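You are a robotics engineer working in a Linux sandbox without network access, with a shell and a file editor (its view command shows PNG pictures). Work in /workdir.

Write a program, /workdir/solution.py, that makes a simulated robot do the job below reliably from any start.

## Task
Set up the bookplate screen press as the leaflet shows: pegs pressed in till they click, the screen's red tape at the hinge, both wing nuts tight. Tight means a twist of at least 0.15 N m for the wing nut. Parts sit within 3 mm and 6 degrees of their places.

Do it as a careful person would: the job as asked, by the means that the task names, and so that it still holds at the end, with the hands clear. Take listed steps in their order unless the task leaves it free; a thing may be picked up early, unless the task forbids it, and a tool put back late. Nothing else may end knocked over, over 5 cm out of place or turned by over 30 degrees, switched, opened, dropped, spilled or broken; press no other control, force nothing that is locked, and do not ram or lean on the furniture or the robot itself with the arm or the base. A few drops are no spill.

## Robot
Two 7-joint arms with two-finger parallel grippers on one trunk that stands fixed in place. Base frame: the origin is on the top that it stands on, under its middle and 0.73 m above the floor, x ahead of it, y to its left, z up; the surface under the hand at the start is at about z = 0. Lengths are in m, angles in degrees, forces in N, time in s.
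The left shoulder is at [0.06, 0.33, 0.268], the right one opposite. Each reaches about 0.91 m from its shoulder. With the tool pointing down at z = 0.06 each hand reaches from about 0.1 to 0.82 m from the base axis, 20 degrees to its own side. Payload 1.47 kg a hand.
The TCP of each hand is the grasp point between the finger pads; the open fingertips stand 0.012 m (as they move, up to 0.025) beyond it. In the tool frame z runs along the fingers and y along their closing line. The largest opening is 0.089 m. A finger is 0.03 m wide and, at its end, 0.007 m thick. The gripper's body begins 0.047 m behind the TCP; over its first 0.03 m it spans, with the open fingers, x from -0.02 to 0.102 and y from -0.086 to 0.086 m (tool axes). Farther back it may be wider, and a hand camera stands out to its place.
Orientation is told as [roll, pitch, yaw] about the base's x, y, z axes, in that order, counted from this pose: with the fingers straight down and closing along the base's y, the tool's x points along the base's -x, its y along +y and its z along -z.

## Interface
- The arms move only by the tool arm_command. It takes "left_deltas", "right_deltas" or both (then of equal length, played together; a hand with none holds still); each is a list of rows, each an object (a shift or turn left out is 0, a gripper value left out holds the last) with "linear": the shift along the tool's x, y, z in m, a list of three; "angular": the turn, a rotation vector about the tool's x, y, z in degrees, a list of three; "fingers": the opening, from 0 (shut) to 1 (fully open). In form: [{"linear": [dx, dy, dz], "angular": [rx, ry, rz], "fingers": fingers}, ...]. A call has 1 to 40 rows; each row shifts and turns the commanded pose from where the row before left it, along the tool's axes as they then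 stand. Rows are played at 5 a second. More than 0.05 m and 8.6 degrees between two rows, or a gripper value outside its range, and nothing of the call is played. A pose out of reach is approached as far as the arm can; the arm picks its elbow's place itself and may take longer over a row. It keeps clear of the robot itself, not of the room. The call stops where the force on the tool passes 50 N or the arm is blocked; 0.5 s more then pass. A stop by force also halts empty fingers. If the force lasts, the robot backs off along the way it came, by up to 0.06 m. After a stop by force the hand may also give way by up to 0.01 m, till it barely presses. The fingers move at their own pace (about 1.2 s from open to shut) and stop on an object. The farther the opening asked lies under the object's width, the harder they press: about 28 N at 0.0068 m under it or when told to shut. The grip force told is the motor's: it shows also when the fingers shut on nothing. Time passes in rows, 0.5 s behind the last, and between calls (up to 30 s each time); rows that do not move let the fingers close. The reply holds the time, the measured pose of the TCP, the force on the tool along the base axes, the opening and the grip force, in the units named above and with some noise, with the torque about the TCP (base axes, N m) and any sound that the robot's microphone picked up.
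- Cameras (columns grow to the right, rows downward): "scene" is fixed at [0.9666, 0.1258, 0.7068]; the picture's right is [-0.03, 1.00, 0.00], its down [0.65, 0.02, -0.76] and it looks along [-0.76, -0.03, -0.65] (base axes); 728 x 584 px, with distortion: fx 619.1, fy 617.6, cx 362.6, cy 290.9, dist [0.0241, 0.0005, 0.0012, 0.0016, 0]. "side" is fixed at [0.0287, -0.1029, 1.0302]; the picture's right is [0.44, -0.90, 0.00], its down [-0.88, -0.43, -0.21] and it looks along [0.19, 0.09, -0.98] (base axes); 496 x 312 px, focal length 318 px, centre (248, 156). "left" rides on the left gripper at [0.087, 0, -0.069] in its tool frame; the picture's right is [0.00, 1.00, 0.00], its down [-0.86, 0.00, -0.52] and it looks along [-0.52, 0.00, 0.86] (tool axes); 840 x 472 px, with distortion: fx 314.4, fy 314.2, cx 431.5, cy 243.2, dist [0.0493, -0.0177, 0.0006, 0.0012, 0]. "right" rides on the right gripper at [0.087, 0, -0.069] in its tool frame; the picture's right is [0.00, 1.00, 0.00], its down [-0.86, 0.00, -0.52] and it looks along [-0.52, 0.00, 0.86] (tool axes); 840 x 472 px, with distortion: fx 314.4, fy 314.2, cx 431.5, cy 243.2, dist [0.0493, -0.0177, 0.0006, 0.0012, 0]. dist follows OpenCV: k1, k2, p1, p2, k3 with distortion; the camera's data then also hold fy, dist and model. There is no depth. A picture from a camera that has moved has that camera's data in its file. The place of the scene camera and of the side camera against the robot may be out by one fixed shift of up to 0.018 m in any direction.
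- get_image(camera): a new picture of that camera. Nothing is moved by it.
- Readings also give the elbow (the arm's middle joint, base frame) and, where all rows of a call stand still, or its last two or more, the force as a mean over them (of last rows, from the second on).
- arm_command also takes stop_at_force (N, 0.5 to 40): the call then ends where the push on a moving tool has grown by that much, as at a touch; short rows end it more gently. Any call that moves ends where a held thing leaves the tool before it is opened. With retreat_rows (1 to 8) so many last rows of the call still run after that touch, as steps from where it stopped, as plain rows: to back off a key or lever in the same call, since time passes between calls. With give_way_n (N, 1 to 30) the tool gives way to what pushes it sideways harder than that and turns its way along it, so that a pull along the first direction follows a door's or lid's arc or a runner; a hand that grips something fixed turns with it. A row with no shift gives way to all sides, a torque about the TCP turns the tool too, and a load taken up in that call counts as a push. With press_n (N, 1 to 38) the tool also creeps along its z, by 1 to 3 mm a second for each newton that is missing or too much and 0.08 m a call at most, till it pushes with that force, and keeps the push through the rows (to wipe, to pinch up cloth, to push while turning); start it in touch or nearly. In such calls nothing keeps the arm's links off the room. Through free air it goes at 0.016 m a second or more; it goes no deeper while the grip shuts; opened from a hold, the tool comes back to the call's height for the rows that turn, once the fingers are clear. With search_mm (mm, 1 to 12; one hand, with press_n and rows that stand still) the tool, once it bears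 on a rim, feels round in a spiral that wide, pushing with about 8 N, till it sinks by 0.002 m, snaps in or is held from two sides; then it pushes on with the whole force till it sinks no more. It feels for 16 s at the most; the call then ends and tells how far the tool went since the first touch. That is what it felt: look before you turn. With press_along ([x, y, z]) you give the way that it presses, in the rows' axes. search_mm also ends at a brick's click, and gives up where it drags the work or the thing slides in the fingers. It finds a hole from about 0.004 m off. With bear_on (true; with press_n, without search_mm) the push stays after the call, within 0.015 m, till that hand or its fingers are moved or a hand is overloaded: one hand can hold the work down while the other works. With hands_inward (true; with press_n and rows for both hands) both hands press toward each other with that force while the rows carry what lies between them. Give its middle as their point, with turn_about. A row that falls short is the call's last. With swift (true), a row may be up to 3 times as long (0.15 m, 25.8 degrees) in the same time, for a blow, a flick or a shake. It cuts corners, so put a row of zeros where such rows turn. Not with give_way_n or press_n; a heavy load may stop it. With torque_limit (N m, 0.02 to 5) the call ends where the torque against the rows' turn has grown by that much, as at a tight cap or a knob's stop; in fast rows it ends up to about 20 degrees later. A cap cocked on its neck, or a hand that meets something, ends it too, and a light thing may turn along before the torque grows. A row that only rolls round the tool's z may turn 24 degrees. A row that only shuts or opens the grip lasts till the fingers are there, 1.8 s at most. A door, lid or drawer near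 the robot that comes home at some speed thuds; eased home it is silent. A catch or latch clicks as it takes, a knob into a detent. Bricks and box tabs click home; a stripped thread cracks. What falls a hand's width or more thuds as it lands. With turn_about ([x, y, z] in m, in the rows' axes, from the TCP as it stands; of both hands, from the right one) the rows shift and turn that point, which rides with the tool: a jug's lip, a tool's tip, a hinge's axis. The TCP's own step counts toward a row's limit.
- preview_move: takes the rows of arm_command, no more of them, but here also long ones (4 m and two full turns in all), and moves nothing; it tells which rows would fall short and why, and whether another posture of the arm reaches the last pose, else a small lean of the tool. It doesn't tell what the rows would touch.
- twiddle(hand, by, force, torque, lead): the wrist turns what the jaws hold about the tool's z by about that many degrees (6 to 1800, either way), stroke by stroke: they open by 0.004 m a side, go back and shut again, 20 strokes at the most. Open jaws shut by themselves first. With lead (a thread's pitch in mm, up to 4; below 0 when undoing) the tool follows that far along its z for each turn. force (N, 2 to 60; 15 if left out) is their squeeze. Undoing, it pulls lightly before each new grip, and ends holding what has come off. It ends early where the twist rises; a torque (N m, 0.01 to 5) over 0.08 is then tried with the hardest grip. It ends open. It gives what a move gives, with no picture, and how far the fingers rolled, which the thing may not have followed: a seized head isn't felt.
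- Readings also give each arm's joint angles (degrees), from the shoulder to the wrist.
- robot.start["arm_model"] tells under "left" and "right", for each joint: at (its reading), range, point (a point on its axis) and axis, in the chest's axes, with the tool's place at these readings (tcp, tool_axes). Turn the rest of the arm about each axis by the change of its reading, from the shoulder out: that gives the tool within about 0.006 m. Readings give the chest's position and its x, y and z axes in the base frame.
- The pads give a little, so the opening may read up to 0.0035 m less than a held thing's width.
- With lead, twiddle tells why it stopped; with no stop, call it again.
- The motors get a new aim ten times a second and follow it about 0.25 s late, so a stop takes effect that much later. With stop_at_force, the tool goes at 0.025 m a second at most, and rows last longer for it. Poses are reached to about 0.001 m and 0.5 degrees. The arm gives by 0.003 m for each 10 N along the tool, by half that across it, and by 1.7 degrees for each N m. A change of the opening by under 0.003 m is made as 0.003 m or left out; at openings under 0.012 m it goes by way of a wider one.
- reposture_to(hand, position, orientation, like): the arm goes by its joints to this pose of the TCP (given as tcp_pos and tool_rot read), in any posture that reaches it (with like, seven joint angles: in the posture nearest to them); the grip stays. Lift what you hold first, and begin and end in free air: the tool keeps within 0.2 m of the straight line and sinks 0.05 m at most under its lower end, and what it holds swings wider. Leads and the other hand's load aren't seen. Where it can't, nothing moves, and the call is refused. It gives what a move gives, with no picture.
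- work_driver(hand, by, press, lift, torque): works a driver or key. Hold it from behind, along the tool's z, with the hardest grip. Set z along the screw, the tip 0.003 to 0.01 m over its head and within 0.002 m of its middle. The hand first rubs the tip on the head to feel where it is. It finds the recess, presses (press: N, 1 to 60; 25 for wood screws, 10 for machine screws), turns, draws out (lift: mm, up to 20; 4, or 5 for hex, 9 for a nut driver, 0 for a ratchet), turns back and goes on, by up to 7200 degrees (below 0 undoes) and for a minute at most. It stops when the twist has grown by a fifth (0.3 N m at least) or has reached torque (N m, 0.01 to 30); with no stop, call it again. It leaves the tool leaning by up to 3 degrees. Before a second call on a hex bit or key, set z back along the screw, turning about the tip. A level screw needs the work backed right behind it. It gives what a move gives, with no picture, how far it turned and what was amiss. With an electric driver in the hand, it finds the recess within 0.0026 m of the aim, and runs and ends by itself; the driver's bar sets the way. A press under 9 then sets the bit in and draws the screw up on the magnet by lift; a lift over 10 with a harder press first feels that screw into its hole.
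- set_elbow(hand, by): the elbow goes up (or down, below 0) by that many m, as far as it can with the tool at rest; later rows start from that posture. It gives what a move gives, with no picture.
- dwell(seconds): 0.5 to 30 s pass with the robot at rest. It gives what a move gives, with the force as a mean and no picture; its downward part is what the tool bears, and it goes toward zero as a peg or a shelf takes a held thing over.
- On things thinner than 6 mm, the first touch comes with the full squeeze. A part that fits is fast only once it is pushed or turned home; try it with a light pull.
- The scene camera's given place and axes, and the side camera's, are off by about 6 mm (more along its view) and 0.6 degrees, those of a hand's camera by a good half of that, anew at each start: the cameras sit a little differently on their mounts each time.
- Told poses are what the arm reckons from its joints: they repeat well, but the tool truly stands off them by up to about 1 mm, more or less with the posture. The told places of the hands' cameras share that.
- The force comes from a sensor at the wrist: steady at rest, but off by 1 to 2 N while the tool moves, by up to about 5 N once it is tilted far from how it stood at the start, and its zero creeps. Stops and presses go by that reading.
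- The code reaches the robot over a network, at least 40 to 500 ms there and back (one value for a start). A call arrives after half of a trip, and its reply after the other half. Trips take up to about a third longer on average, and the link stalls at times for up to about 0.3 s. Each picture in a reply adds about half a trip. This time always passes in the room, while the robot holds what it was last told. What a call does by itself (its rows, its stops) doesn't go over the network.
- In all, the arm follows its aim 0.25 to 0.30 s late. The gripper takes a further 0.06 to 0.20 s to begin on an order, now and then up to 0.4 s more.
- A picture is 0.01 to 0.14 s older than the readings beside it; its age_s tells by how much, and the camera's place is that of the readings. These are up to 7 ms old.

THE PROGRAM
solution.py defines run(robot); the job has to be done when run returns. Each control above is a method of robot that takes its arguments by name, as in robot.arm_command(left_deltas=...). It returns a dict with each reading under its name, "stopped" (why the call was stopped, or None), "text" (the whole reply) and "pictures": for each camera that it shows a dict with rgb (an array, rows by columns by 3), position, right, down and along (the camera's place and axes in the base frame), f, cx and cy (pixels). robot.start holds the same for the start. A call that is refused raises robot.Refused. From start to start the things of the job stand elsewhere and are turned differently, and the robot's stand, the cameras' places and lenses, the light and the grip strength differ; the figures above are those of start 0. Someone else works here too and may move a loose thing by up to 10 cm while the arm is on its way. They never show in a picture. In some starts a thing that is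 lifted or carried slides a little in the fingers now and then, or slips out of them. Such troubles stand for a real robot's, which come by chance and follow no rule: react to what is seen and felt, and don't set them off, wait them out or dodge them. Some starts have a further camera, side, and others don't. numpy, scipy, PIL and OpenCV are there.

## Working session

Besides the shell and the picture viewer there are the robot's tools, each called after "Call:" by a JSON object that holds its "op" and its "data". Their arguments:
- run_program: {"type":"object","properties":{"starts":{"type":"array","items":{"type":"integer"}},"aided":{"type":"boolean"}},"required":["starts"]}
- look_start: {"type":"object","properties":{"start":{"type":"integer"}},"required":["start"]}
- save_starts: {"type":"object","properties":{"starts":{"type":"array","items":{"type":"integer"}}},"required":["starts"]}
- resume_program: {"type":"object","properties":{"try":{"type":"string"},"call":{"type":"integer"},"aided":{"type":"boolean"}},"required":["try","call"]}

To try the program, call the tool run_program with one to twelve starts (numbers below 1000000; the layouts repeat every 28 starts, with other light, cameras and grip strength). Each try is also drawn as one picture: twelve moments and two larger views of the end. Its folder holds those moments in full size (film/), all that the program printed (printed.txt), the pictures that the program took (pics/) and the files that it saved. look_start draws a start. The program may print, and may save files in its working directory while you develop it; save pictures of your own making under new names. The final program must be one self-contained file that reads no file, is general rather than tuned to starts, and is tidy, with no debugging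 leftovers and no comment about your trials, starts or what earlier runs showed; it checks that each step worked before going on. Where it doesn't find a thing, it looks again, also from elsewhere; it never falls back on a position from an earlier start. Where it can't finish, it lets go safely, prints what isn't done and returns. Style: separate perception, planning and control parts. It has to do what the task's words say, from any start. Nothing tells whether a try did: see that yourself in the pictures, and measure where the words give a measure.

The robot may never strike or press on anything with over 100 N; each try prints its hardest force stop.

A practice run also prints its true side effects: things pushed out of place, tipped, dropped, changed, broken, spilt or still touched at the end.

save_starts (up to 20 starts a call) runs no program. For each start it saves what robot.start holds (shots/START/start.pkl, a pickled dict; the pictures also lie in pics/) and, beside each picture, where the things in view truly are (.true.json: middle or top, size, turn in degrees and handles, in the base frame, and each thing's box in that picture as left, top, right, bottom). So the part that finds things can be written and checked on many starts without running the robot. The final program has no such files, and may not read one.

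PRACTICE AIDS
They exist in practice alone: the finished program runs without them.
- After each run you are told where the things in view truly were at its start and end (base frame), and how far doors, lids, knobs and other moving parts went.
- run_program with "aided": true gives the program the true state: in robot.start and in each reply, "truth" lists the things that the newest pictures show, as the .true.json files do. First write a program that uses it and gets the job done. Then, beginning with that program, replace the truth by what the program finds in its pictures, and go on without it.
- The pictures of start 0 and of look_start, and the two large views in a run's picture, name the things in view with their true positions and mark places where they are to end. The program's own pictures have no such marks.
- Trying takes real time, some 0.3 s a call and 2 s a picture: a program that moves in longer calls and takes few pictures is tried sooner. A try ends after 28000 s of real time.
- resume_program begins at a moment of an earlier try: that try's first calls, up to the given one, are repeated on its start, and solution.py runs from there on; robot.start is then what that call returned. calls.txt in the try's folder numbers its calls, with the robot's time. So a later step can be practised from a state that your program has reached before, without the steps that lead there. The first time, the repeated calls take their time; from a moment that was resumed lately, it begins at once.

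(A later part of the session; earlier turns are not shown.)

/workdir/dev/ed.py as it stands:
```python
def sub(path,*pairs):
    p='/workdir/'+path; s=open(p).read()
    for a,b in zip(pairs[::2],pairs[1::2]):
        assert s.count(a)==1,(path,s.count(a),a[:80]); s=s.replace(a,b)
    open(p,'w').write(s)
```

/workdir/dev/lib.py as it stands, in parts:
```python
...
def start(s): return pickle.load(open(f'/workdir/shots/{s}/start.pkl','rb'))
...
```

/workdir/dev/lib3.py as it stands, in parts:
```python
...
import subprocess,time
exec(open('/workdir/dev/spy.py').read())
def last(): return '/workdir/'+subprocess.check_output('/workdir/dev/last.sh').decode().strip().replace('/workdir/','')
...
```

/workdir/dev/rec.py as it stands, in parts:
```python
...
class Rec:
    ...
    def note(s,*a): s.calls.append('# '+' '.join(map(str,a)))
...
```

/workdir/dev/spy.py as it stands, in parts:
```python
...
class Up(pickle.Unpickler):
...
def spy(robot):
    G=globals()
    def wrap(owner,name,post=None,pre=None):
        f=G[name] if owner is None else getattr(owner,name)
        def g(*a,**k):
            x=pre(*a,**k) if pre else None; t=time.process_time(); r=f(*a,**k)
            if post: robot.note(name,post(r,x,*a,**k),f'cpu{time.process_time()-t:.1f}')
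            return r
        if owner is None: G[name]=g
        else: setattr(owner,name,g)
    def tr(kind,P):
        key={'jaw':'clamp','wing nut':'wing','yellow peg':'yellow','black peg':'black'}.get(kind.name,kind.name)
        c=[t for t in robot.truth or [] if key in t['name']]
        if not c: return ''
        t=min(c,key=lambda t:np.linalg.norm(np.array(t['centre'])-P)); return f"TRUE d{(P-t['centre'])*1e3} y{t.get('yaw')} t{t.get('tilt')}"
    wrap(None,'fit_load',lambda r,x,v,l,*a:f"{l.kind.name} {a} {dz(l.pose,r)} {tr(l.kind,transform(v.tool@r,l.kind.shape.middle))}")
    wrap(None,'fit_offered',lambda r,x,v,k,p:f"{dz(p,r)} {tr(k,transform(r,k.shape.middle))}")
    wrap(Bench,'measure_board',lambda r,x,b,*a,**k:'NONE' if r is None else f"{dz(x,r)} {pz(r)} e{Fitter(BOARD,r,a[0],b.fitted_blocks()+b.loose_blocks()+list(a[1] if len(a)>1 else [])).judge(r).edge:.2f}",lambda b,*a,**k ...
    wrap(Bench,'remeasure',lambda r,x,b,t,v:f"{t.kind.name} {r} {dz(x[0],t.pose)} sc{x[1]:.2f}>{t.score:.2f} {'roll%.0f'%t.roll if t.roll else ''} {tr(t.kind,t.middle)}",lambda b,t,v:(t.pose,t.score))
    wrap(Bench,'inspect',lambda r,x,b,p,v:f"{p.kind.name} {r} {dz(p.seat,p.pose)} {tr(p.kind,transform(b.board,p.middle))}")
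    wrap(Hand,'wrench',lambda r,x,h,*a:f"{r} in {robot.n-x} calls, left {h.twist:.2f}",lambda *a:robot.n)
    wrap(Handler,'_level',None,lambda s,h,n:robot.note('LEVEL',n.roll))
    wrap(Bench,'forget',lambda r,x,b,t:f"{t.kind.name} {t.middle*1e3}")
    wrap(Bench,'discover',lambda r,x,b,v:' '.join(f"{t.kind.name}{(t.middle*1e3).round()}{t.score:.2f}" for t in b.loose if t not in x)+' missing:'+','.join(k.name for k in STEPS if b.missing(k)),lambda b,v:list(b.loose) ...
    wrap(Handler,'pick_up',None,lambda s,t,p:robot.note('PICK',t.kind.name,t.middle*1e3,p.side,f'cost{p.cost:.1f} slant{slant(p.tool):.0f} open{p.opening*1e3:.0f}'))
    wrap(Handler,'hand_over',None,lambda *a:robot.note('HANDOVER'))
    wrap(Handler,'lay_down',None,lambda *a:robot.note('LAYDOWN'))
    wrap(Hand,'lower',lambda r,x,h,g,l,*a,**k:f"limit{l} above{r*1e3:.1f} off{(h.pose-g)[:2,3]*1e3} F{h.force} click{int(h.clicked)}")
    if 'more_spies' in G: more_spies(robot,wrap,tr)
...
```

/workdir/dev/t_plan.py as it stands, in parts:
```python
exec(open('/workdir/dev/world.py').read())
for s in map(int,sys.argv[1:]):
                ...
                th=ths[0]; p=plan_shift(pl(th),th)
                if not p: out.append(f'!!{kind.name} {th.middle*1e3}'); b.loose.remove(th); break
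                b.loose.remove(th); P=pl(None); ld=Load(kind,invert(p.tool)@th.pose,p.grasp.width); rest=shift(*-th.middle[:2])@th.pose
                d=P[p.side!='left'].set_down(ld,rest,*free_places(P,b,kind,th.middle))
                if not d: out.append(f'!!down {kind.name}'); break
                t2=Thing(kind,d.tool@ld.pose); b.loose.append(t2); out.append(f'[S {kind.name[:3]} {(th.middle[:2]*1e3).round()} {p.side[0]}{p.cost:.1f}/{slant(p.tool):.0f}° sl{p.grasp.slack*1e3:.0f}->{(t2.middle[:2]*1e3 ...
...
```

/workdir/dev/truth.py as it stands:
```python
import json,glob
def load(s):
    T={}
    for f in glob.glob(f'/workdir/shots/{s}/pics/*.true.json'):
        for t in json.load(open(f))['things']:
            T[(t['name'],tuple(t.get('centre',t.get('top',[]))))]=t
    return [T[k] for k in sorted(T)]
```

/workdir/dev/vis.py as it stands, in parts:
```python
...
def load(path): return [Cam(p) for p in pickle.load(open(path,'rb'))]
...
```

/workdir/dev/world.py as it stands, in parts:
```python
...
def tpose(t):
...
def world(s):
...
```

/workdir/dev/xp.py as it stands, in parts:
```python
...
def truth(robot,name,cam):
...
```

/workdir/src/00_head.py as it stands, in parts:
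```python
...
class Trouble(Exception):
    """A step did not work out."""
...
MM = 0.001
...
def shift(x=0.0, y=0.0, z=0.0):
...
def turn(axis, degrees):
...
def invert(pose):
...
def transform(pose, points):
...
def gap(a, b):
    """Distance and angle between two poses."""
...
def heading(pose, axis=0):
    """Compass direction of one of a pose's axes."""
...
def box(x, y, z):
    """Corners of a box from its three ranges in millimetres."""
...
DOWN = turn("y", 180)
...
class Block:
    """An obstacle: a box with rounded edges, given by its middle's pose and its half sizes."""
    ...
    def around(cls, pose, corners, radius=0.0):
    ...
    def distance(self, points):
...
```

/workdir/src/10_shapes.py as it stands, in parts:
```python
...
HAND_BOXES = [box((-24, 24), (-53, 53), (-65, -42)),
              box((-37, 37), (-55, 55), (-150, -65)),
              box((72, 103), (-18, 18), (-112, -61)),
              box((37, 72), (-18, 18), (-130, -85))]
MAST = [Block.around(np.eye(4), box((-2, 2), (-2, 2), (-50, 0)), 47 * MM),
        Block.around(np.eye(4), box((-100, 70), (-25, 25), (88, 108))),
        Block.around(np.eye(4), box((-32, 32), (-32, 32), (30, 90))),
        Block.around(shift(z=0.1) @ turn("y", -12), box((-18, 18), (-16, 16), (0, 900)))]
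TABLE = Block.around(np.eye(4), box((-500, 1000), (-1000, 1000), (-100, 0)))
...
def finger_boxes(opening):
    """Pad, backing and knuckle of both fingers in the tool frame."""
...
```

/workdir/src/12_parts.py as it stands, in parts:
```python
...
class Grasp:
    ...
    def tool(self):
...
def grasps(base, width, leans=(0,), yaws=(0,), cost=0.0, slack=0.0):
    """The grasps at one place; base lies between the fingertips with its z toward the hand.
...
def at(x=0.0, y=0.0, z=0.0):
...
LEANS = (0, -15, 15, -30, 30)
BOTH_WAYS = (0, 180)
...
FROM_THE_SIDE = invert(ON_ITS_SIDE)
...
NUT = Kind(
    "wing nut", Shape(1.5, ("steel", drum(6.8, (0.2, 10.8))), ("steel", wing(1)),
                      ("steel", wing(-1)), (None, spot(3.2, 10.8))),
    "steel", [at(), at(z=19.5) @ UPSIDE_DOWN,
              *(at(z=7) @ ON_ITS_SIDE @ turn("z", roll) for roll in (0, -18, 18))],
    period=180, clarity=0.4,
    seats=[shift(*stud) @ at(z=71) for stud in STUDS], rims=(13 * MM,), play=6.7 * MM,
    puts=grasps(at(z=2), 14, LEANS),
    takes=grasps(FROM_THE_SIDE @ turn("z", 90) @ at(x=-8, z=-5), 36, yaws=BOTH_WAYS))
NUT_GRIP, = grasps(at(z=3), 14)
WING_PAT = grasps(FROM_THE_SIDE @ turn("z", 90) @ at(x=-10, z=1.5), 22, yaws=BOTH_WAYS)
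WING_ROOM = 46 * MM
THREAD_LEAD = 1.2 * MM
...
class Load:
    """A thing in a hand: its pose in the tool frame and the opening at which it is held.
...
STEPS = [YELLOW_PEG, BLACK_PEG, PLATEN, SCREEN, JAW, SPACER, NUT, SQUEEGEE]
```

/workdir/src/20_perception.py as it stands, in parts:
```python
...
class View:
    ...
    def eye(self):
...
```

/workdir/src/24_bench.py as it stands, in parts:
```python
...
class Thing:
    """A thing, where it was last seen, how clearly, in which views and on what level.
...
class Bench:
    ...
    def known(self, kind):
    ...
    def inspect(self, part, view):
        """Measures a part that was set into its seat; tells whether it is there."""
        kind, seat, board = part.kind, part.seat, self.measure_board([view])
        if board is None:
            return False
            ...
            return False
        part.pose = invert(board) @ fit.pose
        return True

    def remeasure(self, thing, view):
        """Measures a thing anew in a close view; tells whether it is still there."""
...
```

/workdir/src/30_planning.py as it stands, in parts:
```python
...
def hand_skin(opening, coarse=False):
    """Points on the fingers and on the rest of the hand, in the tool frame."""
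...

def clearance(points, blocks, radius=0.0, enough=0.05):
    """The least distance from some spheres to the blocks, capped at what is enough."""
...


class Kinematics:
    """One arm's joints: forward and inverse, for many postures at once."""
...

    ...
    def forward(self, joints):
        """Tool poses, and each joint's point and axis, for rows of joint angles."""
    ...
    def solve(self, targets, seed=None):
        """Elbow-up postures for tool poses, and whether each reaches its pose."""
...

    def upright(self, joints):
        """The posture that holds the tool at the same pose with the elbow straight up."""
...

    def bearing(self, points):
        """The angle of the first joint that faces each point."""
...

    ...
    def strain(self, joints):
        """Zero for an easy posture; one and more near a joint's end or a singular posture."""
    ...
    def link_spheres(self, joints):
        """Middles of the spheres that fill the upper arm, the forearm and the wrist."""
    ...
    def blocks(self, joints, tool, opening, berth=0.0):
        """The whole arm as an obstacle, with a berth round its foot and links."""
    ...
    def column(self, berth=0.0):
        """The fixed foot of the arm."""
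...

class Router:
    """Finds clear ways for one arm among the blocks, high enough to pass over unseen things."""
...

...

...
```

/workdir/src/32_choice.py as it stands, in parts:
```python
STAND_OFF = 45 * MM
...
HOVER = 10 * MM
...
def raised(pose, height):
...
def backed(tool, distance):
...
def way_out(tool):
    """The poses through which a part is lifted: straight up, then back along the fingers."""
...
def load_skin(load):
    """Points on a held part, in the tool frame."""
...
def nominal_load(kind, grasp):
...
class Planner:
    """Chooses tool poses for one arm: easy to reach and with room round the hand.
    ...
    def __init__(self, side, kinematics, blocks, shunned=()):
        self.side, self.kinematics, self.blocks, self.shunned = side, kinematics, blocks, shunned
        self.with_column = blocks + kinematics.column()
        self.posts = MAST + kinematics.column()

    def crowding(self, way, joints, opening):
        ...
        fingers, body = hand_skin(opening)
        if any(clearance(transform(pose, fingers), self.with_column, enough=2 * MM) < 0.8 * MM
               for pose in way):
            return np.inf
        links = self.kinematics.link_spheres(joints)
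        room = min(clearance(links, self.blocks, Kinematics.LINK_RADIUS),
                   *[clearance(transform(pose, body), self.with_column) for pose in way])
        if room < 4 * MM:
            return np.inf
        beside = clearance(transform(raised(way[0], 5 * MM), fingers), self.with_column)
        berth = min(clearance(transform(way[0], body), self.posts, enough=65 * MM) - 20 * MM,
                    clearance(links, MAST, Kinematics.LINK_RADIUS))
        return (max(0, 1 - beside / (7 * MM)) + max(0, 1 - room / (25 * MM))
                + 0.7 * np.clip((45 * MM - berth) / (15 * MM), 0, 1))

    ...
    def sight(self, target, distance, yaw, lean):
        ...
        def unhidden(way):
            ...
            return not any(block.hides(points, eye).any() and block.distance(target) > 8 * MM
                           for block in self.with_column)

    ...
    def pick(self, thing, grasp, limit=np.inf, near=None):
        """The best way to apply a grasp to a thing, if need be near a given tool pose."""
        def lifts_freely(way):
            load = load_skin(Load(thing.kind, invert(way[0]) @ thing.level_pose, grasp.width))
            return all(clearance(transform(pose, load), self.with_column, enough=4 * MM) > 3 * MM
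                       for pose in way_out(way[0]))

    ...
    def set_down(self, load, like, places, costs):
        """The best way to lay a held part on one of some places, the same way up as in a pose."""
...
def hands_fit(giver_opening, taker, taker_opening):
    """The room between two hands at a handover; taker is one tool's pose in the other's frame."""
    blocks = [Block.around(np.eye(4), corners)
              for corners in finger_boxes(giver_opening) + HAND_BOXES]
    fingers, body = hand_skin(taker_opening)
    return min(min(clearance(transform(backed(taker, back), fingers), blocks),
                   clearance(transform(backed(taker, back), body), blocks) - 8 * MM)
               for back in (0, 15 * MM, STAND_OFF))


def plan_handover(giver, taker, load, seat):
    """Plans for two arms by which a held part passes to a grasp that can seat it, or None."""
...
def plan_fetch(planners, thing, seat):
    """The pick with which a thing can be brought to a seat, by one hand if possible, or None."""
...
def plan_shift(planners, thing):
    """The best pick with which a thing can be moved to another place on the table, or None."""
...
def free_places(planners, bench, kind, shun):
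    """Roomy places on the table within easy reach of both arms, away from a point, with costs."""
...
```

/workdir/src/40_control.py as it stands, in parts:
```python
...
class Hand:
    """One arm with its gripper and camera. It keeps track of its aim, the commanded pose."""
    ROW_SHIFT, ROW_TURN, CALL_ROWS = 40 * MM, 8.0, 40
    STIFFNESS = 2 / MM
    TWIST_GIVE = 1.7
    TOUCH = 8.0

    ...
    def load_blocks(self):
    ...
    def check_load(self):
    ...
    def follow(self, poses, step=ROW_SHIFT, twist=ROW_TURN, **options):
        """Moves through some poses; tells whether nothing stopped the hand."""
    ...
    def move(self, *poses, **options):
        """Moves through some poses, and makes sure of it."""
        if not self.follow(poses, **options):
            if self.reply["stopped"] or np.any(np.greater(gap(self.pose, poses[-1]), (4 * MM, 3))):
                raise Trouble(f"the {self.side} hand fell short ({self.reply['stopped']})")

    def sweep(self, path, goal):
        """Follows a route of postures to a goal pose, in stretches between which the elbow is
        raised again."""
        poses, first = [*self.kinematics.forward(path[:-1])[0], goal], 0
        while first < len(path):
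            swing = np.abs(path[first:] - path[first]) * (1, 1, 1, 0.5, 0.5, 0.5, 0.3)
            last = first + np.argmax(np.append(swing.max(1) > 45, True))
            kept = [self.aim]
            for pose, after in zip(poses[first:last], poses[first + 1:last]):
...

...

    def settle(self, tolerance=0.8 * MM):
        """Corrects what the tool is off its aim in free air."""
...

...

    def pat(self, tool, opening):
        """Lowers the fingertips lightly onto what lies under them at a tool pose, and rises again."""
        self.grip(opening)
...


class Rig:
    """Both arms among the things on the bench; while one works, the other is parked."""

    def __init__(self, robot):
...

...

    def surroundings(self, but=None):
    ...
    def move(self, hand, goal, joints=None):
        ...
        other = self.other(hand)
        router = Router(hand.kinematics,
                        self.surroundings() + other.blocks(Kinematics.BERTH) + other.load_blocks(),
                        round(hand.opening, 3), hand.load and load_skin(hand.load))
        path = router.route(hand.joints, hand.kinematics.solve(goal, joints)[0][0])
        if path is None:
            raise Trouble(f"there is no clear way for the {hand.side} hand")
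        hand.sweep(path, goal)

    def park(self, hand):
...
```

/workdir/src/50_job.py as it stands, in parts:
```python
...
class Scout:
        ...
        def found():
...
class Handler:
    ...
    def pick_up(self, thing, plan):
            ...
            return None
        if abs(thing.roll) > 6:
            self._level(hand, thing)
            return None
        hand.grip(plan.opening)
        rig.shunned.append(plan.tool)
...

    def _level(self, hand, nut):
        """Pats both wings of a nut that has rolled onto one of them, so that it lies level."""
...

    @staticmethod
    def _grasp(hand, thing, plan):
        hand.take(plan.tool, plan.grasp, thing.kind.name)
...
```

```bash
cd /workdir && export OMP_NUM_THREADS=1 && cp -r src /tmp/src_ctx6a && cat > /tmp/e1.py <<'EOF'
exec(open('/workdir/dev/ed.py').read())
s=open('/workdir/src/30_planning.py').read()
a=s.index('def clearance(points'); b=s.index('class Kinematics')
s=s[:a]+'''class Obstacles:
    """Blocks stacked into arrays, so that the distance to all of them is quickly found."""

    def __init__(self, blocks):
        self.blocks = blocks
        self.poses, self.halves, self.radii = (np.array([getattr(block, name) for block in blocks])
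                                               for name in ("pose", "half", "radius"))

    def _distances(self, points, chosen):
        local = (points - self.poses[chosen, None, :3, 3]) @ self.poses[chosen, :3, :3]
        excess = np.abs(local) - self.halves[chosen, None]
        outside = np.linalg.norm(np.maximum(excess, 0), axis=2)
        return (outside + np.minimum(excess.max(2), 0)).min(1) - self.radii[chosen]

    def clearance(self, points, radius=0.0, enough=0.05):
        """The least distance from some spheres to the blocks, capped at what is enough."""
        points = points.reshape(-1, 3)
        middle = (points.min(0) + points.max(0)) / 2
        spread = np.linalg.norm(points - middle, axis=1).max() + radius + enough
        near = self._distances(middle, slice(None)) < spread
        return float((self._distances(points, near) - radius).min(initial=enough))


'''+s[b:]
a=s.index('    def upright(self'); b=s.index('    def bearing')
s=s[:a]+s[b:]
a=s.index('class Router')
s=s[:a].rstrip()+'''

    def keep_out(self):
        """Where round its foot and round the mast the robot refuses to put the hand."""
        foot = shift(*self.base[:2])
        return [Block.around(foot, box((12, 12), (0, 0), (0, 85)), 73 * MM),
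                Block.around(foot, box((0, 0), (0, 0), (85, 220)), 63 * MM),
                Block.around(np.eye(4), box((0, 0), (0, 0), (0, 35)), 54 * MM)]


class Router:
    """Finds a clear way between two postures, high enough to pass over unseen things.

    A way is a list of postures between which all joints turn evenly.
    """
    MARGIN, CRUISE = 15 * MM, 75 * MM
    WEIGHTS = np.array([1, 1, 1, 0.8, 0.5, 0.5, 0.3])

    def __init__(self, kinematics, blocks, points, start, goal):
        self.kinematics, self.points, self.ends = kinematics, points, np.array([start, goal])
        self.for_links = Obstacles(blocks)
        self.for_hand = Obstacles(blocks + kinematics.column() + kinematics.keep_out())
        self.end_tools = kinematics.forward(self.ends)[0]
        self.end_rooms = np.array([*map(self._room, self.end_tools,
                                        kinematics.link_spheres(self.ends))])
        self.most_strain = max(1.0, *kinematics.strain(self.ends))

    @classmethod
    def swing(cls, a, b):
        """How far apart two postures are; the joints near the hand count for less."""
        return (np.abs(b - a) * cls.WEIGHTS).max(-1)

    def _room(self, tool, spheres):
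        return min(self.for_hand.clearance(transform(tool, self.points), enough=self.MARGIN),
                   self.for_links.clearance(spheres, Kinematics.LINK_RADIUS, self.MARGIN))

    def _lowest(self, tools):
        return (tools[:, 2, :3] @ self.points.T).min(1) + tools[:, 2, 3]

    def _clear(self, a, b):
        """Whether a stretch is clear; near an end of the way it may be as tight and low as that."""
        postures = np.linspace(b, a, int(self.swing(a, b) / 2) + 1, endpoint=False)
        tools = self.kinematics.forward(postures)[0]
        from_ends = tools[:, None, :3, 3] - self.end_tools[:, :3, 3]
        climb = self._lowest(self.end_tools) - 13 * MM + np.linalg.norm(from_ends[..., :2], axis=2)
        if ((self._lowest(tools) < np.minimum(self.CRUISE, climb.min(1))).any()
                or self.kinematics.strain(postures).max() > self.most_strain + 0.01):
            return False
        needed = np.minimum(self.end_rooms, self.MARGIN - 3 * MM) - 2 * MM
        needed = np.minimum(self.MARGIN, (needed + 0.05 * np.linalg.norm(from_ends, axis=2)).min(1))
        spheres = self.kinematics.link_spheres(postures)
        return all(self._room(tools[k], spheres[k]) >= needed[k]
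                   for k in sorted(range(len(tools)), key=lambda k: k % 5))

    def route(self):
        """The way, or None."""
        for way in itertools.chain(self._over_the_top(), self._by_trees()):
            if all(map(self._clear, way, way[1:])):
                return self._shortened(way)
        return None

    def _over_the_top(self):
        yield list(self.ends)
        for height in (0.13, 0.17, 0.22, 0.28):
            tools = self.end_tools.copy()
            tools[:, 2, 3] = np.maximum(tools[:, 2, 3], height)
            tops, reached = self.kinematics.solve(tools, self.ends)
            yield [self.ends[0], *tops[reached], self.ends[1]]

    def _by_trees(self):
        """Grows a tree of clear stretches from each end; yields a way where the two meet."""
        def closest(tree, posture):
            return tree[self.swing(np.array([way[-1] for way in tree]), posture).argmin()]

        random, trees = np.random.default_rng(0), [[[end]] for end in self.ends]
        for side in (0, 1) * 500:
            target = (np.average(self.ends, axis=0, weights=random.random(2))
                      + random.normal(size=7) * (30, 25, 10, 25, 25, 25, 40))
            way = closest(trees[side], target)
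            step = way[-1] + (target - way[-1]) / max(1, self.swing(way[-1], target) / 15)
            if self._clear(way[-1], step):
                trees[side].append([*way, step])
                other = closest(trees[1 - side], step)
                if self._clear(step, other[-1]):
                    yield [*way, step, *other[::-1]][::1 - 2 * side]

    def _shortened(self, way):
        """A way without the stops that can be left out."""
        if len(way) < 3:
            return way
        skip = next((k for k in range(len(way) - 1, 1, -1) if self._clear(way[0], way[k])), 1)
        return [way[0], *self._shortened(way[skip:])]
'''
open('/workdir/src/30_planning.py','w').write(s)
sub('src/32_choice.py',
'''        self.side, self.kinematics, self.blocks, self.shunned = side, kinematics, blocks, shunned
        self.with_column = blocks + kinematics.column()
        self.posts = MAST + kinematics.column()
''','''        self.side, self.kinematics, self.shunned = side, kinematics, shunned
        self.for_links, self.for_load = Obstacles(blocks), Obstacles(blocks + kinematics.column())
        self.for_hand = Obstacles(self.for_load.blocks + kinematics.keep_out())
        self.mast = Obstacles(MAST)
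''',
'''        if any(clearance(transform(pose, fingers), self.with_column, enough=2 * MM) < 0.8 * MM
''','''        if any(self.for_hand.clearance(transform(pose, fingers), enough=2 * MM) < 0.8 * MM
''',
'''        room = min(clearance(links, self.blocks, Kinematics.LINK_RADIUS),
                   *[clearance(transform(pose, body), self.with_column) for pose in way])
''','''        room = min(self.for_links.clearance(links, Kinematics.LINK_RADIUS),
                   *[self.for_hand.clearance(transform(pose, body)) for pose in way])
''',
'''        beside = clearance(transform(raised(way[0], 5 * MM), fingers), self.with_column)
        berth = min(clearance(transform(way[0], body), self.posts, enough=65 * MM) - 20 * MM,
                    clearance(links, MAST, Kinematics.LINK_RADIUS))
''','''        beside = self.for_hand.clearance(transform(raised(way[0], 5 * MM), fingers), enough=7 * MM)
        berth = min(self.mast.clearance(transform(way[0], body), enough=65 * MM) - 20 * MM,
                    self.mast.clearance(links, Kinematics.LINK_RADIUS))
''',
'for block in self.with_column)','for block in self.for_load.blocks)',
'''            return all(clearance(transform(pose, load), self.with_column, enough=4 * MM) > 3 * MM
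''','''            return all(self.for_load.clearance(transform(pose, load), enough=4 * MM) > 3 * MM
''',
'''    blocks = [Block.around(np.eye(4), corners)
              for corners in finger_boxes(giver_opening) + HAND_BOXES]
''','''    giver = Obstacles([Block.around(np.eye(4), corners)
                       for corners in finger_boxes(giver_opening) + HAND_BOXES])
''',
'''    return min(min(clearance(transform(backed(taker, back), fingers), blocks),
                   clearance(transform(backed(taker, back), body), blocks) - 8 * MM)
''','''    return min(min(giver.clearance(transform(backed(taker, back), fingers)),
                   giver.clearance(transform(backed(taker, back), body)) - 8 * MM)
''')
s=open('/workdir/src/40_control.py').read()
a=s.index('    def sweep(self'); b=s.index('    def settle(')
s=s[:a]+'''    def sweep(self, way, goal):
        """Goes by its joints along a way of postures to a goal pose, in short hops."""
        hops = np.vstack([np.linspace(a, b, int(Router.swing(a, b) / self.HOP) + 2)[1:]
                          for a, b in zip(way, way[1:])])
        for joints, pose in zip(hops, [*self.kinematics.forward(hops)[0][:-1], goal]):
            angles = Rotation.from_matrix((pose @ DOWN)[:3, :3]).as_euler("xyz", degrees=True)
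            self.reply = self.robot.reposture_to(hand=self.side, position=pose[:3, 3].tolist(),
                                                 orientation=angles.tolist(), like=joints.tolist())
            self.aim = self.pose if self.reply["stopped"] else pose
            self._check_arrival(pose)
        self.settle(1.5 * MM)

'''+s[b:]
a=s.index('\n    def pat(self'); b=s.index('\n\nclass Rig')
s=s[:a]+s[b:]
open('/workdir/src/40_control.py','w').write(s)
sub('src/40_control.py',
'    STIFFNESS = 2 / MM\n','    HOP = 40.0\n    STIFFNESS = 2 / MM\n',
'''        if not self.follow(poses, **options):
            if self.reply["stopped"] or np.any(np.greater(gap(self.pose, poses[-1]), (4 * MM, 3))):
                raise Trouble(f"the {self.side} hand fell short ({self.reply['stopped']})")
''','''        if not self.follow(poses, **options):
            self._check_arrival(poses[-1])

    def _check_arrival(self, goal):
        if self.reply["stopped"]:
            if self.load:
                self.check_load()
            raise Trouble(f"the {self.side} hand was {self.reply['stopped']}")
        if np.any(np.greater(gap(self.pose, goal), (4 * MM, 3))):
            self.aim = self.pose
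            raise Trouble(f"the {self.side} hand did not reach its goal")
''',
'''        router = Router(hand.kinematics,
                        self.surroundings() + other.blocks(Kinematics.BERTH) + other.load_blocks(),
                        round(hand.opening, 3), hand.load and load_skin(hand.load))
        path = router.route(hand.joints, hand.kinematics.solve(goal, joints)[0][0])
        if path is None:
            raise Trouble(f"there is no clear way for the {hand.side} hand")
        hand.sweep(path, goal)
''','''        blocks = self.surroundings() + other.blocks(Kinematics.BERTH) + other.load_blocks()
        points = np.vstack([*hand_skin(round(hand.opening, 3), coarse=True),
                            *([load_skin(hand.load)] if hand.load else [])])
        posture = hand.kinematics.solve(goal, joints)[0][0]
        way = Router(hand.kinematics, blocks, points, hand.joints, posture).route()
        if way is None:
            raise Trouble(f"there is no clear way for the {hand.side} hand")
        hand.sweep(way, goal)
''')
s=open('/workdir/src/50_job.py').read()
a=s.index('    def _level(self'); b=s.index('    @staticmethod\n    def _grasp')
s=s[:a]+s[b:]
open('/workdir/src/50_job.py','w').write(s)
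sub('src/50_job.py','''        if abs(thing.roll) > 6:
            self._level(hand, thing)
            return None
''','')
sub('src/12_parts.py','''WING_PAT = grasps(FROM_THE_SIDE @ turn("z", 90) @ at(x=-10, z=1.5), 22, yaws=BOTH_WAYS)
''','',
'''    puts=grasps(at(z=2), 14, LEANS),
    takes=grasps(FROM_THE_SIDE @ turn("z", 90) @ at(x=-8, z=-5), 36, yaws=BOTH_WAYS))''',
'''    puts=grasps(at(z=2), 14, LEANS) + grasps(at(z=2), 14, yaws=(-14, 14), cost=0.3),
    takes=grasps(FROM_THE_SIDE @ turn("z", 90) @ at(x=-8, z=-6.7), 36, yaws=BOTH_WAYS))''')
sub('src/24_bench.py','''        part.pose = invert(board) @ fit.pose
''','''        part.pose = invert(board) @ fit.pose
        if part.fast:
            part.pose = shift(z=-part.height) @ part.pose
''')
sub('dev/spy.py',"""    wrap(Handler,'_level',None,lambda s,h,n:robot.note('LEVEL',n.roll))
""","""    def routed(r,x,R):
        if r is None: pickle.dump((R.ends,R.points,[(b.pose,b.half,b.radius) for b in R.for_links.blocks],R.kinematics.base),open(f'noway{robot.n}.pkl','wb'))
        return f"{r and len(r)} {R.end_rooms*1e3} {R.ends[1].round()}"
    wrap(Router,'route',routed)
""")
EOF
python3 /tmp/e1.py && grep -n "clearance(" src/*.py | grep -v "\.clearance" ; cat dev/world.py dev/lib.py | head -40
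```

```text
src/30_planning.py:39:    def clearance(self, points, radius=0.0, enough=0.05):
exec(open('/workdir/dev/lib2.py').read())
import truth,time
KN={'yellow':YELLOW_PEG,'black':BLACK_PEG,'platen':PLATEN,'screen':SCREEN,'clamp':JAW,'spacer':SPACER,'wing':NUT,'squeegee':SQUEEGEE,'rack':RACK,'jaw rest':JAW_REST}
def tpose(t):
    K=[K for k,K in KN.items() if k in t['name']]
    if not K: return None
    K=K[0]; y=t['yaw']; tl=t['tilt']
    if K in(RACK,JAW_REST): return Thing(K,shift(*t['centre'][:2])@turn('z',y))
    if K is JAW: R=turn('z',y+90)@turn('y',-tl); rest=at(z={23:12.8,0:26}.get(tl,15))@R
    elif tl>45: rest=turn('z',y+(270 if 'peg' in K.name else 90 if tl==90 else 270))@K.rests[1]
    else: rest=turn('z',y+90)@K.rests[0]
    m=transform(rest,K.shape.middle); return Thing(K,shift(t['centre'][0]-m[0],t['centre'][1]-m[1])@rest)
PIV={16:(.457,.13)}
def world(s):
    T=truth.load(s); H=[t for t in T if 'hinge' in t['name']]; B=shift(*H[0]['pivot'][:2]) if H else shift(*PIV[s]); L=[t for t in T if t['name']=='leaflet']
    b=Bench(-.42); b.set_board(B); b.leaflet=leaflet_blocks(shift(L[0]['centre'][0]-.095,L[0]['centre'][1])@turn('z',L[0]['yaw']+90) if L else B@at(70))
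    for t in T:
        th=tpose(t) if 'yaw' in t else None
        if th and not any(o.kind is th.kind and np.linalg.norm(o.middle-th.middle)<.005 for o in b.loose): b.loose.append(th)
    return b
import glob,sys,pickle
sys.path.insert(0,'/workdir/dev')
for f in sorted(glob.glob('/workdir/src/*.py')): exec(compile(open(f).read(),f,'exec'))
np.set_printoptions(precision=1,suppress=True,linewidth=200)
def start(s): return pickle.load(open(f'/workdir/shots/{s}/start.pkl','rb'))
DATA=sorted(glob.glob('/workdir/runs/009_*')+glob.glob('/workdir/runs/015_*')+glob.glob('/workdir/runs/016_*'))
def views(d,cams=None):
    cams=cams or {'left':Camera(),'right':Camera()}; out=[]
    for p in pickle.load(open(d+'/log.pkl','rb')):
        h=p['hand']; r=p['read']; p['rgb']=cv2.imdecode(p.pop('png'),1)
        tool=rigid(Rotation.from_euler('xyz',r[h+'_tool_rot'],degrees=True).as_matrix(),r[h+'_tcp_pos'])@DOWN
        v=View(p,tool,r[h+'_grip_width'],cams[h]); v.robot=robot_blocks(r,h,d); v.read=r; v.tag=p['tag']; v.side=h; v.truth=p.get('truth'); v.n=p['n']; out.append(v)
    return out,cams
def pivot(V): return [t['pivot'] for v in V for t in v.truth if t['name']=='hinge bar'][0]
from vis import sheet

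_K={}
def robot_blocks(r,h,d):
    st=start(int(d.split('start')[-1])%28)
    K={s:_K.setdefault((d,s),None) or Kinematics(st,s) for s in('left','right')}; _K.update({(d,s):k for s,k in K.items()}); o='left' if h=='right' else 'right'
```

```bash
cd /workdir && export OMP_NUM_THREADS=1
cat > dev/t_route.py <<'EOF'
exec(open('/workdir/dev/world.py').read())
for s in map(int,sys.argv[1:]):
    b=world(s); st=start(s); K={h:Kinematics(st,h) for h in('left','right')}; t0=time.time(); out=[]; O={'left':'right','right':'left'}
    PK={h:shift(.2,sg*.52,.26)@turn('z',sg*100)@DOWN for h,sg in(('left',1),('right',-1))}
    QP={h:K[h].solve(PK[h])[0][0] for h in K}
    PB={h:K[h].blocks(QP[h],PK[h],.089,Kinematics.BERTH) for h in K}
    pl=lambda th:[Planner(h,K[h],b.blocks(th)+b.walls+[TABLE]+PB[O[h]]) for h in K]
    stats=[]
    def go(h,q,goal,joints,w,load,tag):
        pts=np.vstack([*hand_skin(w,True),*([load_skin(load)] if load else [])]); t=time.time(); g=K[h].solve(goal,joints)[0][0]
        R=Router(K[h],b.blocks()+b.walls+[TABLE]+PB[O[h]],pts,q,g); way=R.route(); t=time.time()-t
        if way is None or t>2: out.append(f'[{tag} {h[0]} {way and len(way)} {t:.0f}s rooms{R.end_rooms*1e3}]')
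        if way: stats.append((len(way)-1,sum(int(R.swing(a,c)/40)+1 for a,c in zip(way,way[1:])),t))
        return g
    for kind in STEPS:
        for seat in kind.seats:
            for att in range(3):
                ths=b.known(kind)
                if not ths: break
                ps=[(plan_fetch(pl(th),th,b.board@seat),th) for th in ths]; ps=[p for p in ps if p[0]]
                if ps: p,th=min(ps,key=lambda k:k[0].cost)
                else: th=ths[0]; p=plan_shift(pl(th),th)
                if not p: out.append(f'!!{kind.name} {th.middle*1e3}'); b.loose.remove(th); break
                h=p.side; q=go(h,QP[h],backed(p.tool,STAND_OFF),p.joints,.046,None,'to '+kind.name)
                b.loose.remove(th); P=pl(None); ld=Load(kind,invert(p.tool)@th.pose,p.grasp.width); q=K[h].solve(way_out(p.tool)[-1],q)[0][0]
                if not ps:
                    d=P[h!='left'].set_down(ld,th.pose,*free_places(P,b,kind,th.middle))
                    if not d: out.append(f'!!down {kind.name}'); break
                    go(h,q,way_out(d.tool)[-1],d.joints,round(ld.width,3),ld,'down '+kind.name); b.loose.append(Thing(kind,d.tool@ld.pose)); out.append(f'S:{kind.name}{p.cost:.1f}'); continue
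                if p.grasp in kind.takes:
                    give,take=plan_handover(*(P if h=='left' else P[::-1]),ld,b.board@seat)
                    go(h,q,give.tool,give.joints,round(ld.width,3),ld,'meet '+kind.name); h=O[h]; q=take.joints; ld=nominal_load(kind,take.grasp)
                put=P[h!='left'].put(ld,b.board@seat)
                q=go(h,q,raised(put.tool,kind.rims[0]+HOVER),put.joints,round(ld.width,3),ld,'seat '+kind.name); break
            b.fitted.append(Thing(kind,seat))
    st=np.array(stats); print(s,' '.join(out),f'n{len(st)} segs{st[:,0].mean():.1f} hops{st[:,1].mean():.1f} max{st[:,1].max():.0f} cpu{st[:,2].sum():.0f}/{time.time()-t0:.0f}s',flush=True)
EOF
(python3 dev/t_route.py 0 1 2 3 4 5 6 7 8 9 10 11 12 13 > /tmp/r1.txt 2>&1 &  python3 dev/t_route.py 14 15 16 17 18 19 20 21 22 23 24 25 26 27 > /tmp/r2.txt 2>&1; wait); cat /tmp/r1.txt /tmp/r2.txt | cut -c1-400
```

```text
0 S:yellow peg0.9 S:jaw0.9 S:wing nut0.0 S:wing nut0.0 S:wing nut0.0 n38 segs2.2 hops3.5 max5 cpu1/11s
1 S:jaw3.2 S:wing nut0.0 S:wing nut0.6 S:wing nut0.0 S:wing nut0.0 S:wing nut0.0 S:wing nut0.0 n41 segs2.3 hops3.7 max6 cpu1/22s
2 S:black peg1.2 S:jaw2.1 S:wing nut0.0 S:wing nut0.0 S:wing nut0.0 S:wing nut0.0 S:wing nut0.0 S:wing nut0.0 n42 segs2.3 hops3.6 max5 cpu1/16s
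3 S:black peg1.5 S:wing nut0.0 S:wing nut0.0 S:wing nut0.0 S:wing nut0.0 S:wing nut0.0 S:wing nut0.0 n40 segs2.4 hops3.6 max5 cpu2/12s
4 S:wing nut0.0 S:wing nut0.3 S:wing nut0.0 S:wing nut0.0 S:wing nut0.0 S:wing nut0.0 S:squeegee0.9 n40 segs2.1 hops3.4 max6 cpu1/13s
5 S:wing nut0.0 S:wing nut0.0 S:wing nut0.0 S:wing nut0.0 S:wing nut0.0 S:wing nut0.0 n37 segs2.3 hops3.8 max6 cpu1/12s
6 S:wing nut0.1 S:wing nut0.0 S:wing nut0.0 S:wing nut0.0 S:wing nut0.0 S:wing nut0.0 n35 segs2.2 hops3.4 max5 cpu1/9s
7 S:jaw2.9 S:wing nut0.6 S:wing nut0.0 S:wing nut0.0 n36 segs2.3 hops3.7 max6 cpu1/17s
8 S:yellow peg0.3 S:wing nut0.0 S:wing nut0.7 S:wing nut0.0 S:wing nut0.0 S:wing nut0.0 S:wing nut0.0 S:squeegee2.9 n42 segs2.4 hops3.6 max5 cpu2/16s
9 S:wing nut0.0 S:wing nut3.3 S:wing nut0.0 S:wing nut1.0 S:wing nut0.0 S:wing nut0.0 n38 segs2.2 hops3.5 max5 cpu1/17s
10 S:jaw1.4 S:jaw2.0 S:wing nut0.0 S:wing nut0.0 S:wing nut0.0 S:wing nut0.0 S:wing nut0.0 S:wing nut0.0 n43 segs2.3 hops3.6 max6 cpu1/21s
11 S:platen2.7 S:wing nut0.0 S:wing nut0.0 S:wing nut0.5 n35 segs2.3 hops3.7 max6 cpu1/12s
12 S:wing nut0.4 !!wing nut [ 518.  -111.     9.8] S:wing nut0.5 S:wing nut0.0 S:wing nut0.5 n34 segs2.3 hops3.8 max5 cpu1/16s
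13 S:black peg3.1 S:platen2.1 !!spacer [ 528.  -147.     4.5] S:wing nut0.0 S:wing nut0.0 S:wing nut0.0 S:wing nut0.0 S:wing nut0.0 S:wing nut0.0 n41 segs2.2 hops3.6 max7 cpu1/27s
14 !!jaw [157.  285.    5.3] S:wing nut0.0 S:wing nut0.0 S:wing nut0.0 S:wing nut0.0 S:wing nut0.0 S:wing nut0.0 n35 segs2.3 hops3.5 max5 cpu1/15s
15 S:black peg1.2 S:platen1.8 S:wing nut0.7 S:wing nut0.0 S:wing nut0.0 S:wing nut0.0 S:wing nut0.0 S:wing nut0.0 n42 segs2.3 hops3.5 max5 cpu1/14s
16 S:jaw1.4 S:jaw0.6 S:wing nut0.1 S:wing nut0.0 S:wing nut0.3 n37 segs2.3 hops3.8 max6 cpu1/14s
17 S:jaw1.9 S:wing nut0.0 S:wing nut0.0 S:wing nut0.0 n35 segs2.1 hops3.4 max5 cpu1/13s
18 S:black peg1.3 S:wing nut0.0 S:wing nut0.0 S:wing nut0.0 S:wing nut0.0 S:wing nut0.0 S:wing nut0.0 n40 segs2.1 hops3.4 max5 cpu1/11s
19 S:black peg2.8 S:wing nut0.0 S:wing nut0.0 S:wing nut0.0 S:wing nut0.0 S:wing nut0.0 S:wing nut0.0 n40 segs2.4 hops3.5 max5 cpu1/14s
20 S:wing nut0.0 S:wing nut0.0 S:wing nut0.0 S:wing nut0.2 S:wing nut0.1 S:wing nut0.0 n37 segs2.1 hops3.4 max6 cpu1/9s
21 S:wing nut0.1 S:wing nut0.5 S:wing nut0.0 S:wing nut0.0 S:wing nut0.0 S:wing nut0.0 n37 segs2.2 hops3.3 max5 cpu1/11s
22 S:black peg1.1 S:wing nut0.6 S:wing nut1.1 S:wing nut0.0 S:wing nut0.0 S:wing nut0.0 S:wing nut0.0 n40 segs2.3 hops3.6 max5 cpu1/14s
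23 S:black peg3.1 S:wing nut1.2 S:wing nut0.0 S:wing nut0.0 n33 segs2.2 hops3.7 max5 cpu1/20s
24 S:black peg1.7 [seat screen r None 2s rooms[15.  10.3]] S:wing nut0.6 S:wing nut0.0 S:wing nut0.0 n30 segs2.1 hops3.2 max5 cpu1/15s
25 S:wing nut0.0 S:wing nut0.3 S:wing nut0.0 S:wing nut0.0 S:wing nut0.0 S:wing nut0.0 n39 segs2.2 hops3.5 max6 cpu1/13s
26 S:jaw2.1 S:wing nut0.4 S:wing nut0.0 S:wing nut0.0 S:wing nut0.0 S:wing nut0.0 S:wing nut0.0 n39 segs2.4 hops3.6 max5 cpu1/14s
27 S:jaw2.8 S:jaw2.4 S:wing nut0.0 S:wing nut0.0 S:wing nut0.0 n38 segs2.4 hops3.9 max8 cpu2/22s
```

```bash
cd /workdir && export OMP_NUM_THREADS=1 && sed -i 's/@K.rests\[1\]$/@K.rests[2 if K is NUT else 1]/' dev/world.py && (python3 dev/t_route.py 0 1 2 3 4 5 6 7 8 9 10 11 12 13 > /tmp/r1.txt 2>&1 &  python3 dev/t_route.py 14 15 16 17 18 19 20 21 22 23 24 25 26 27 > /tmp/r2.txt 2>&1; wait); cat /tmp/r1.txt /tmp/r2.txt | sed 's/ n[0-9]* segs.*cpu/ /' | cut -c1-300
```

```text
0 S:yellow peg0.9 S:jaw0.9 1/12s
1 S:jaw3.2 1/23s
2 S:black peg1.2 S:jaw2.1 1/17s
3 S:black peg1.5 1/14s
4 S:wing nut0.4 S:squeegee0.9 1/14s
5  1/15s
6  1/10s
7 S:jaw2.9 1/18s
8 S:yellow peg0.3 S:squeegee2.7 2/17s
9 S:wing nut2.6 1/14s
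10 S:jaw1.4 S:jaw2.0 1/23s
11 S:platen2.7 1/12s
12 S:wing nut0.7 !!wing nut [ 518.  -111.     9.8] 1/16s
13 S:black peg3.1 S:platen2.1 !!spacer [ 528.  -147.     4.5] 1/30s
14 !!jaw [157.  285.    5.3] 1/18s
15 S:black peg1.2 S:platen1.8 1/16s
16 S:jaw1.4 S:jaw0.6 1/16s
17 S:jaw1.9 1/14s
18 S:black peg1.3 1/13s
19 S:black peg2.8 1/16s
20  1/11s
21 S:wing nut0.2 1/13s
22 S:black peg1.1 1/14s
23 S:black peg3.1 S:wing nut1.8 1/21s
24 S:black peg1.7 [seat screen r None 2s rooms[15.  10.3]] 1/16s
25  1/15s
26 S:jaw2.1 1/16s
27 S:jaw2.8 S:jaw2.4 2/24s
```

```bash
cd /workdir && export OMP_NUM_THREADS=1 && python3 - <<'EOF'
exec(open('/workdir/dev/world.py').read())
for s in (12,):
    for t in truth.load(s):
        if 'wing' in t['name'] or 'leaf' in t['name']: print({k:v for k,v in t.items() if k!='box'})
import collections
c=collections.Counter((t['name'],t.get('tilt')) for s in range(28) for t in truth.load(s) if tpose(t) if 'yaw' in t) if 0 else collections.Counter((t['name'],t.get('tilt')) for s in range(28) for t in truth.load(s) if 'yaw' in t and tpose(t))
print(sorted(c.items()))
EOF
sed 's/if way is None or t>2: out/if way is None: globals().update(RR=R)\n        if way is None or t>2: out/' dev/t_route.py > /tmp/t.py; cat >> /tmp/t.py <<'EOF'
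R=RR; print(R.ends,R.kinematics.strain(R.ends),R._lowest(R.end_tools)*1e3,R.end_tools[:,:3,3]*1e3,[heading(t) for t in R.end_tools])
for e in (0,1):
  for dz in (.005,.02,.05,.1):
    q,ok=R.kinematics.solve(raised(R.end_tools[e],dz),R.ends[e]); print(e,dz,ok,q[0],R._clear(R.ends[e],q[0]),R.kinematics.strain(q),R._room(R.kinematics.forward(q)[0][0],R.kinematics.link_spheres(q)[0])*1e3)
EOF
python3 /tmp/t.py 24
```

```text
{'name': 'wing nut', 'centre': [0.498, -0.198, 0.007], 'size': [0.014, 0.036, 0.02], 'yaw': 142.0, 'tilt': 90, 'foot_top_z': [0.0, 0.014]}
{'name': 'wing nut', 'centre': [0.518, -0.111, 0.01], 'size': [0.014, 0.036, 0.02], 'yaw': -66.0, 'tilt': 0, 'foot_top_z': [0.0, 0.02]}
[(('black rest peg', 0), 25), (('black rest peg', 90), 31), (('bookplate screen', 0), 28), (('peg rack', 0), 7), (('red clamp jaw', 0), 3), (('red clamp jaw', 16), 1), (('red clamp jaw', 23), 51), (('screen press board', 0), 13), (('small squeegee', 0), 26), (('small squeegee', 90), 1), (('small squeegee', 95), 1), (('teal platen', 0), 28), (('white spacer', 0), 53), (('wing nut', 0), 9), (('wing nut', 90), 47), (('yellow register peg', 0), 68), (('yellow register peg', 90), 16)]
24 S:black peg1.7 [seat screen r None 2s rooms[15.  10.3]] n27 segs2.1 hops3.1 max5 cpu1/17s
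[[  44.4   29.5    0.   103.3    0.    47.2 -115.6]
 [  40.6   -5.4    0.   150.3    0.    35.1   40.6]] [0. 0.] [45. 53.] [[467.3  68.5  74.4]
 [334.4 -95.   82.4]] [159.9999996416857, 4.500323829847293e-08]
0 0.005 [ True] [  44.4   29.     0.   103.2    0.    47.8 -115.6] True [0.] 15.0
0 0.02 [ True] [  44.4   27.5    0.   102.8    0.    49.7 -115.6] True [0.] 15.0
0 0.05 [ True] [  44.4   25.1    0.   101.2    0.    53.7 -115.6] True [0.] 15.0
0 0.1 [ True] [  44.4   21.7    0.    97.6    0.    60.7 -115.6] True [0.] 15.0
1 0.005 [ True] [ 40.6  -6.2   0.  150.1   0.   36.1  40.6] True [0.] 12.831843480149345
1 0.02 [ True] [ 40.6  -8.5   0.  149.3   0.   39.2  40.6] True [0.] 12.80218564169963
1 0.05 [ True] [ 40.6 -12.5   0.  147.4   0.   45.2  40.6] True [0.] 15.0
1 0.1 [ True] [ 40.6 -17.8   0.  142.9   0.   54.8  40.6] True [0.] 15.0
```

```bash
cd /workdir && export OMP_NUM_THREADS=1 && sed 's/if way is None or t>2: out/if way is None: globals().update(RR=R)\n        if way is None or t>2: out/' dev/t_route.py > /tmp/t.py; cat >> /tmp/t.py <<'EOF'
R=RR; K=R.kinematics
for way in list(R._over_the_top())[2:]:
    print([R._clear(a,c) for a,c in zip(way,way[1:])])
    Q=np.linspace(way[1],way[2],12); T=K.forward(Q)[0]; print(np.array([R._room(t,s) for t,s in zip(T,K.link_spheres(Q))])*1e3,R._lowest(T)*1e3)
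print([(i,(bl.pose[:3,3]*1e3).round()) for i,bl in enumerate(R.for_hand.blocks) if min(bl.distance(transform(t,R.points)).min() for t in T)<.01])
EOF
python3 /tmp/t.py 24
```

```text
24 S:black peg1.7 [seat screen r None 2s rooms[15.  10.3]] n27 segs2.1 hops3.1 max5 cpu1/17s
[True, False, True]
[15.  15.  15.  15.   9.6 15.  15.  15.  15.  15.  15.  15. ] [140.5 145.6 149.8 152.9 155.1 156.2 156.2 155.2 153.1 149.9 145.6 140.2]
[True, True, False]
[15. 15. 15. 15. 15. 15. 15. 15. 15. 15. 15. 15.] [190.6 196.3 200.9 204.4 206.8 208.  208.1 207.  204.7 201.2 196.5 190.6]
[True, True, False]
[15. 15. 15. 15. 15. 15. 15. 15. 15. 15. 15. 15.] [250.6 256.7 261.6 265.4 267.9 269.2 269.3 268.1 265.6 261.9 256.9 250.6]
[]
```

```bash
cd /workdir && export OMP_NUM_THREADS=1 && python3 - <<'EOF'
exec(open('/workdir/dev/ed.py').read())
sub('src/30_planning.py',
'''        needed = np.minimum(self.end_rooms, self.MARGIN - 3 * MM) - 2 * MM
        needed = np.minimum(self.MARGIN, (needed + 0.05 * np.linalg.norm(from_ends, axis=2)).min(1))
''','''        needed = self.end_rooms - 2 * MM + 0.05 * np.linalg.norm(from_ends, axis=2)
        needed = np.minimum(self.margin, needed.min(1))
''',
'''        for way in itertools.chain(self._over_the_top(), self._by_trees()):
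            if all(map(self._clear, way, way[1:])):
                return self._shortened(way)
        return None
''','''        for ways, self.margin in itertools.product((self._over_the_top, self._by_trees),
                                                   (self.MARGIN, 0.6 * self.MARGIN)):
            for way in ways():
                if all(map(self._clear, way, way[1:])):
                    return self._shortened(way)
        return None
''',
'''        self.most_strain = max(''','''        self.margin, self.most_strain = self.MARGIN, max(''',
'''            step = way[-1] + (target - way[-1]) / max(1, self.swing(way[-1], target) / 15)
''','''            share = min(1, random.uniform(2, 20) / self.swing(way[-1], target))
            step = way[-1] + share * (target - way[-1])
''','(0, 1) * 500','(0, 1) * 1000')
EOF
python3 dev/t_route.py 24 27; python3 - <<'EOF'
exec(open('/workdir/dev/world.py').read())
b=world(12); st=start(12); K={h:Kinematics(st,h) for h in('left','right')}
print(b.board[:3,3]*1e3,[ (t.kind.name,(t.middle*1e3).round()) for t in b.loose if np.linalg.norm(t.middle[:2]-(.518,-.111))<.12], b.leaflet[1].corners[:,:2]*1e3)
th=[t for t in b.known(NUT) if t.middle[2]>.009][0]
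for h in K:
    P=Planner(h,K[h],b.blocks(th)+b.walls+[TABLE])
    print(h,[ (lambda p:p and round(p.cost,1))(P.pick(th,g)) for g in NUT.puts])
EOF
```

```text
24 S:black peg1.7 [seat screen r 3 3s rooms[15.  10.3]] n28 segs2.1 hops3.1 max5 cpu3/18s
27 S:jaw2.8 S:jaw2.4 n35 segs2.4 hops3.8 max10 cpu2/24s
[457.  30.   0.] [('spacer', array([ 470., -124.,    5.])), ('wing nut', array([ 498., -198.,    7.])), ('wing nut', array([ 518., -111.,   10.]))] [[ 527. -180.]
 [ 527. -180.]
 [ 527.  240.]
 [ 527.  240.]
 [ 722. -180.]
 [ 722. -180.]
 [ 722.  240.]
 [ 722.  240.]]
left [None, None, None, None, None, None, None]
right [None, None, None, None, None, None, None]
```

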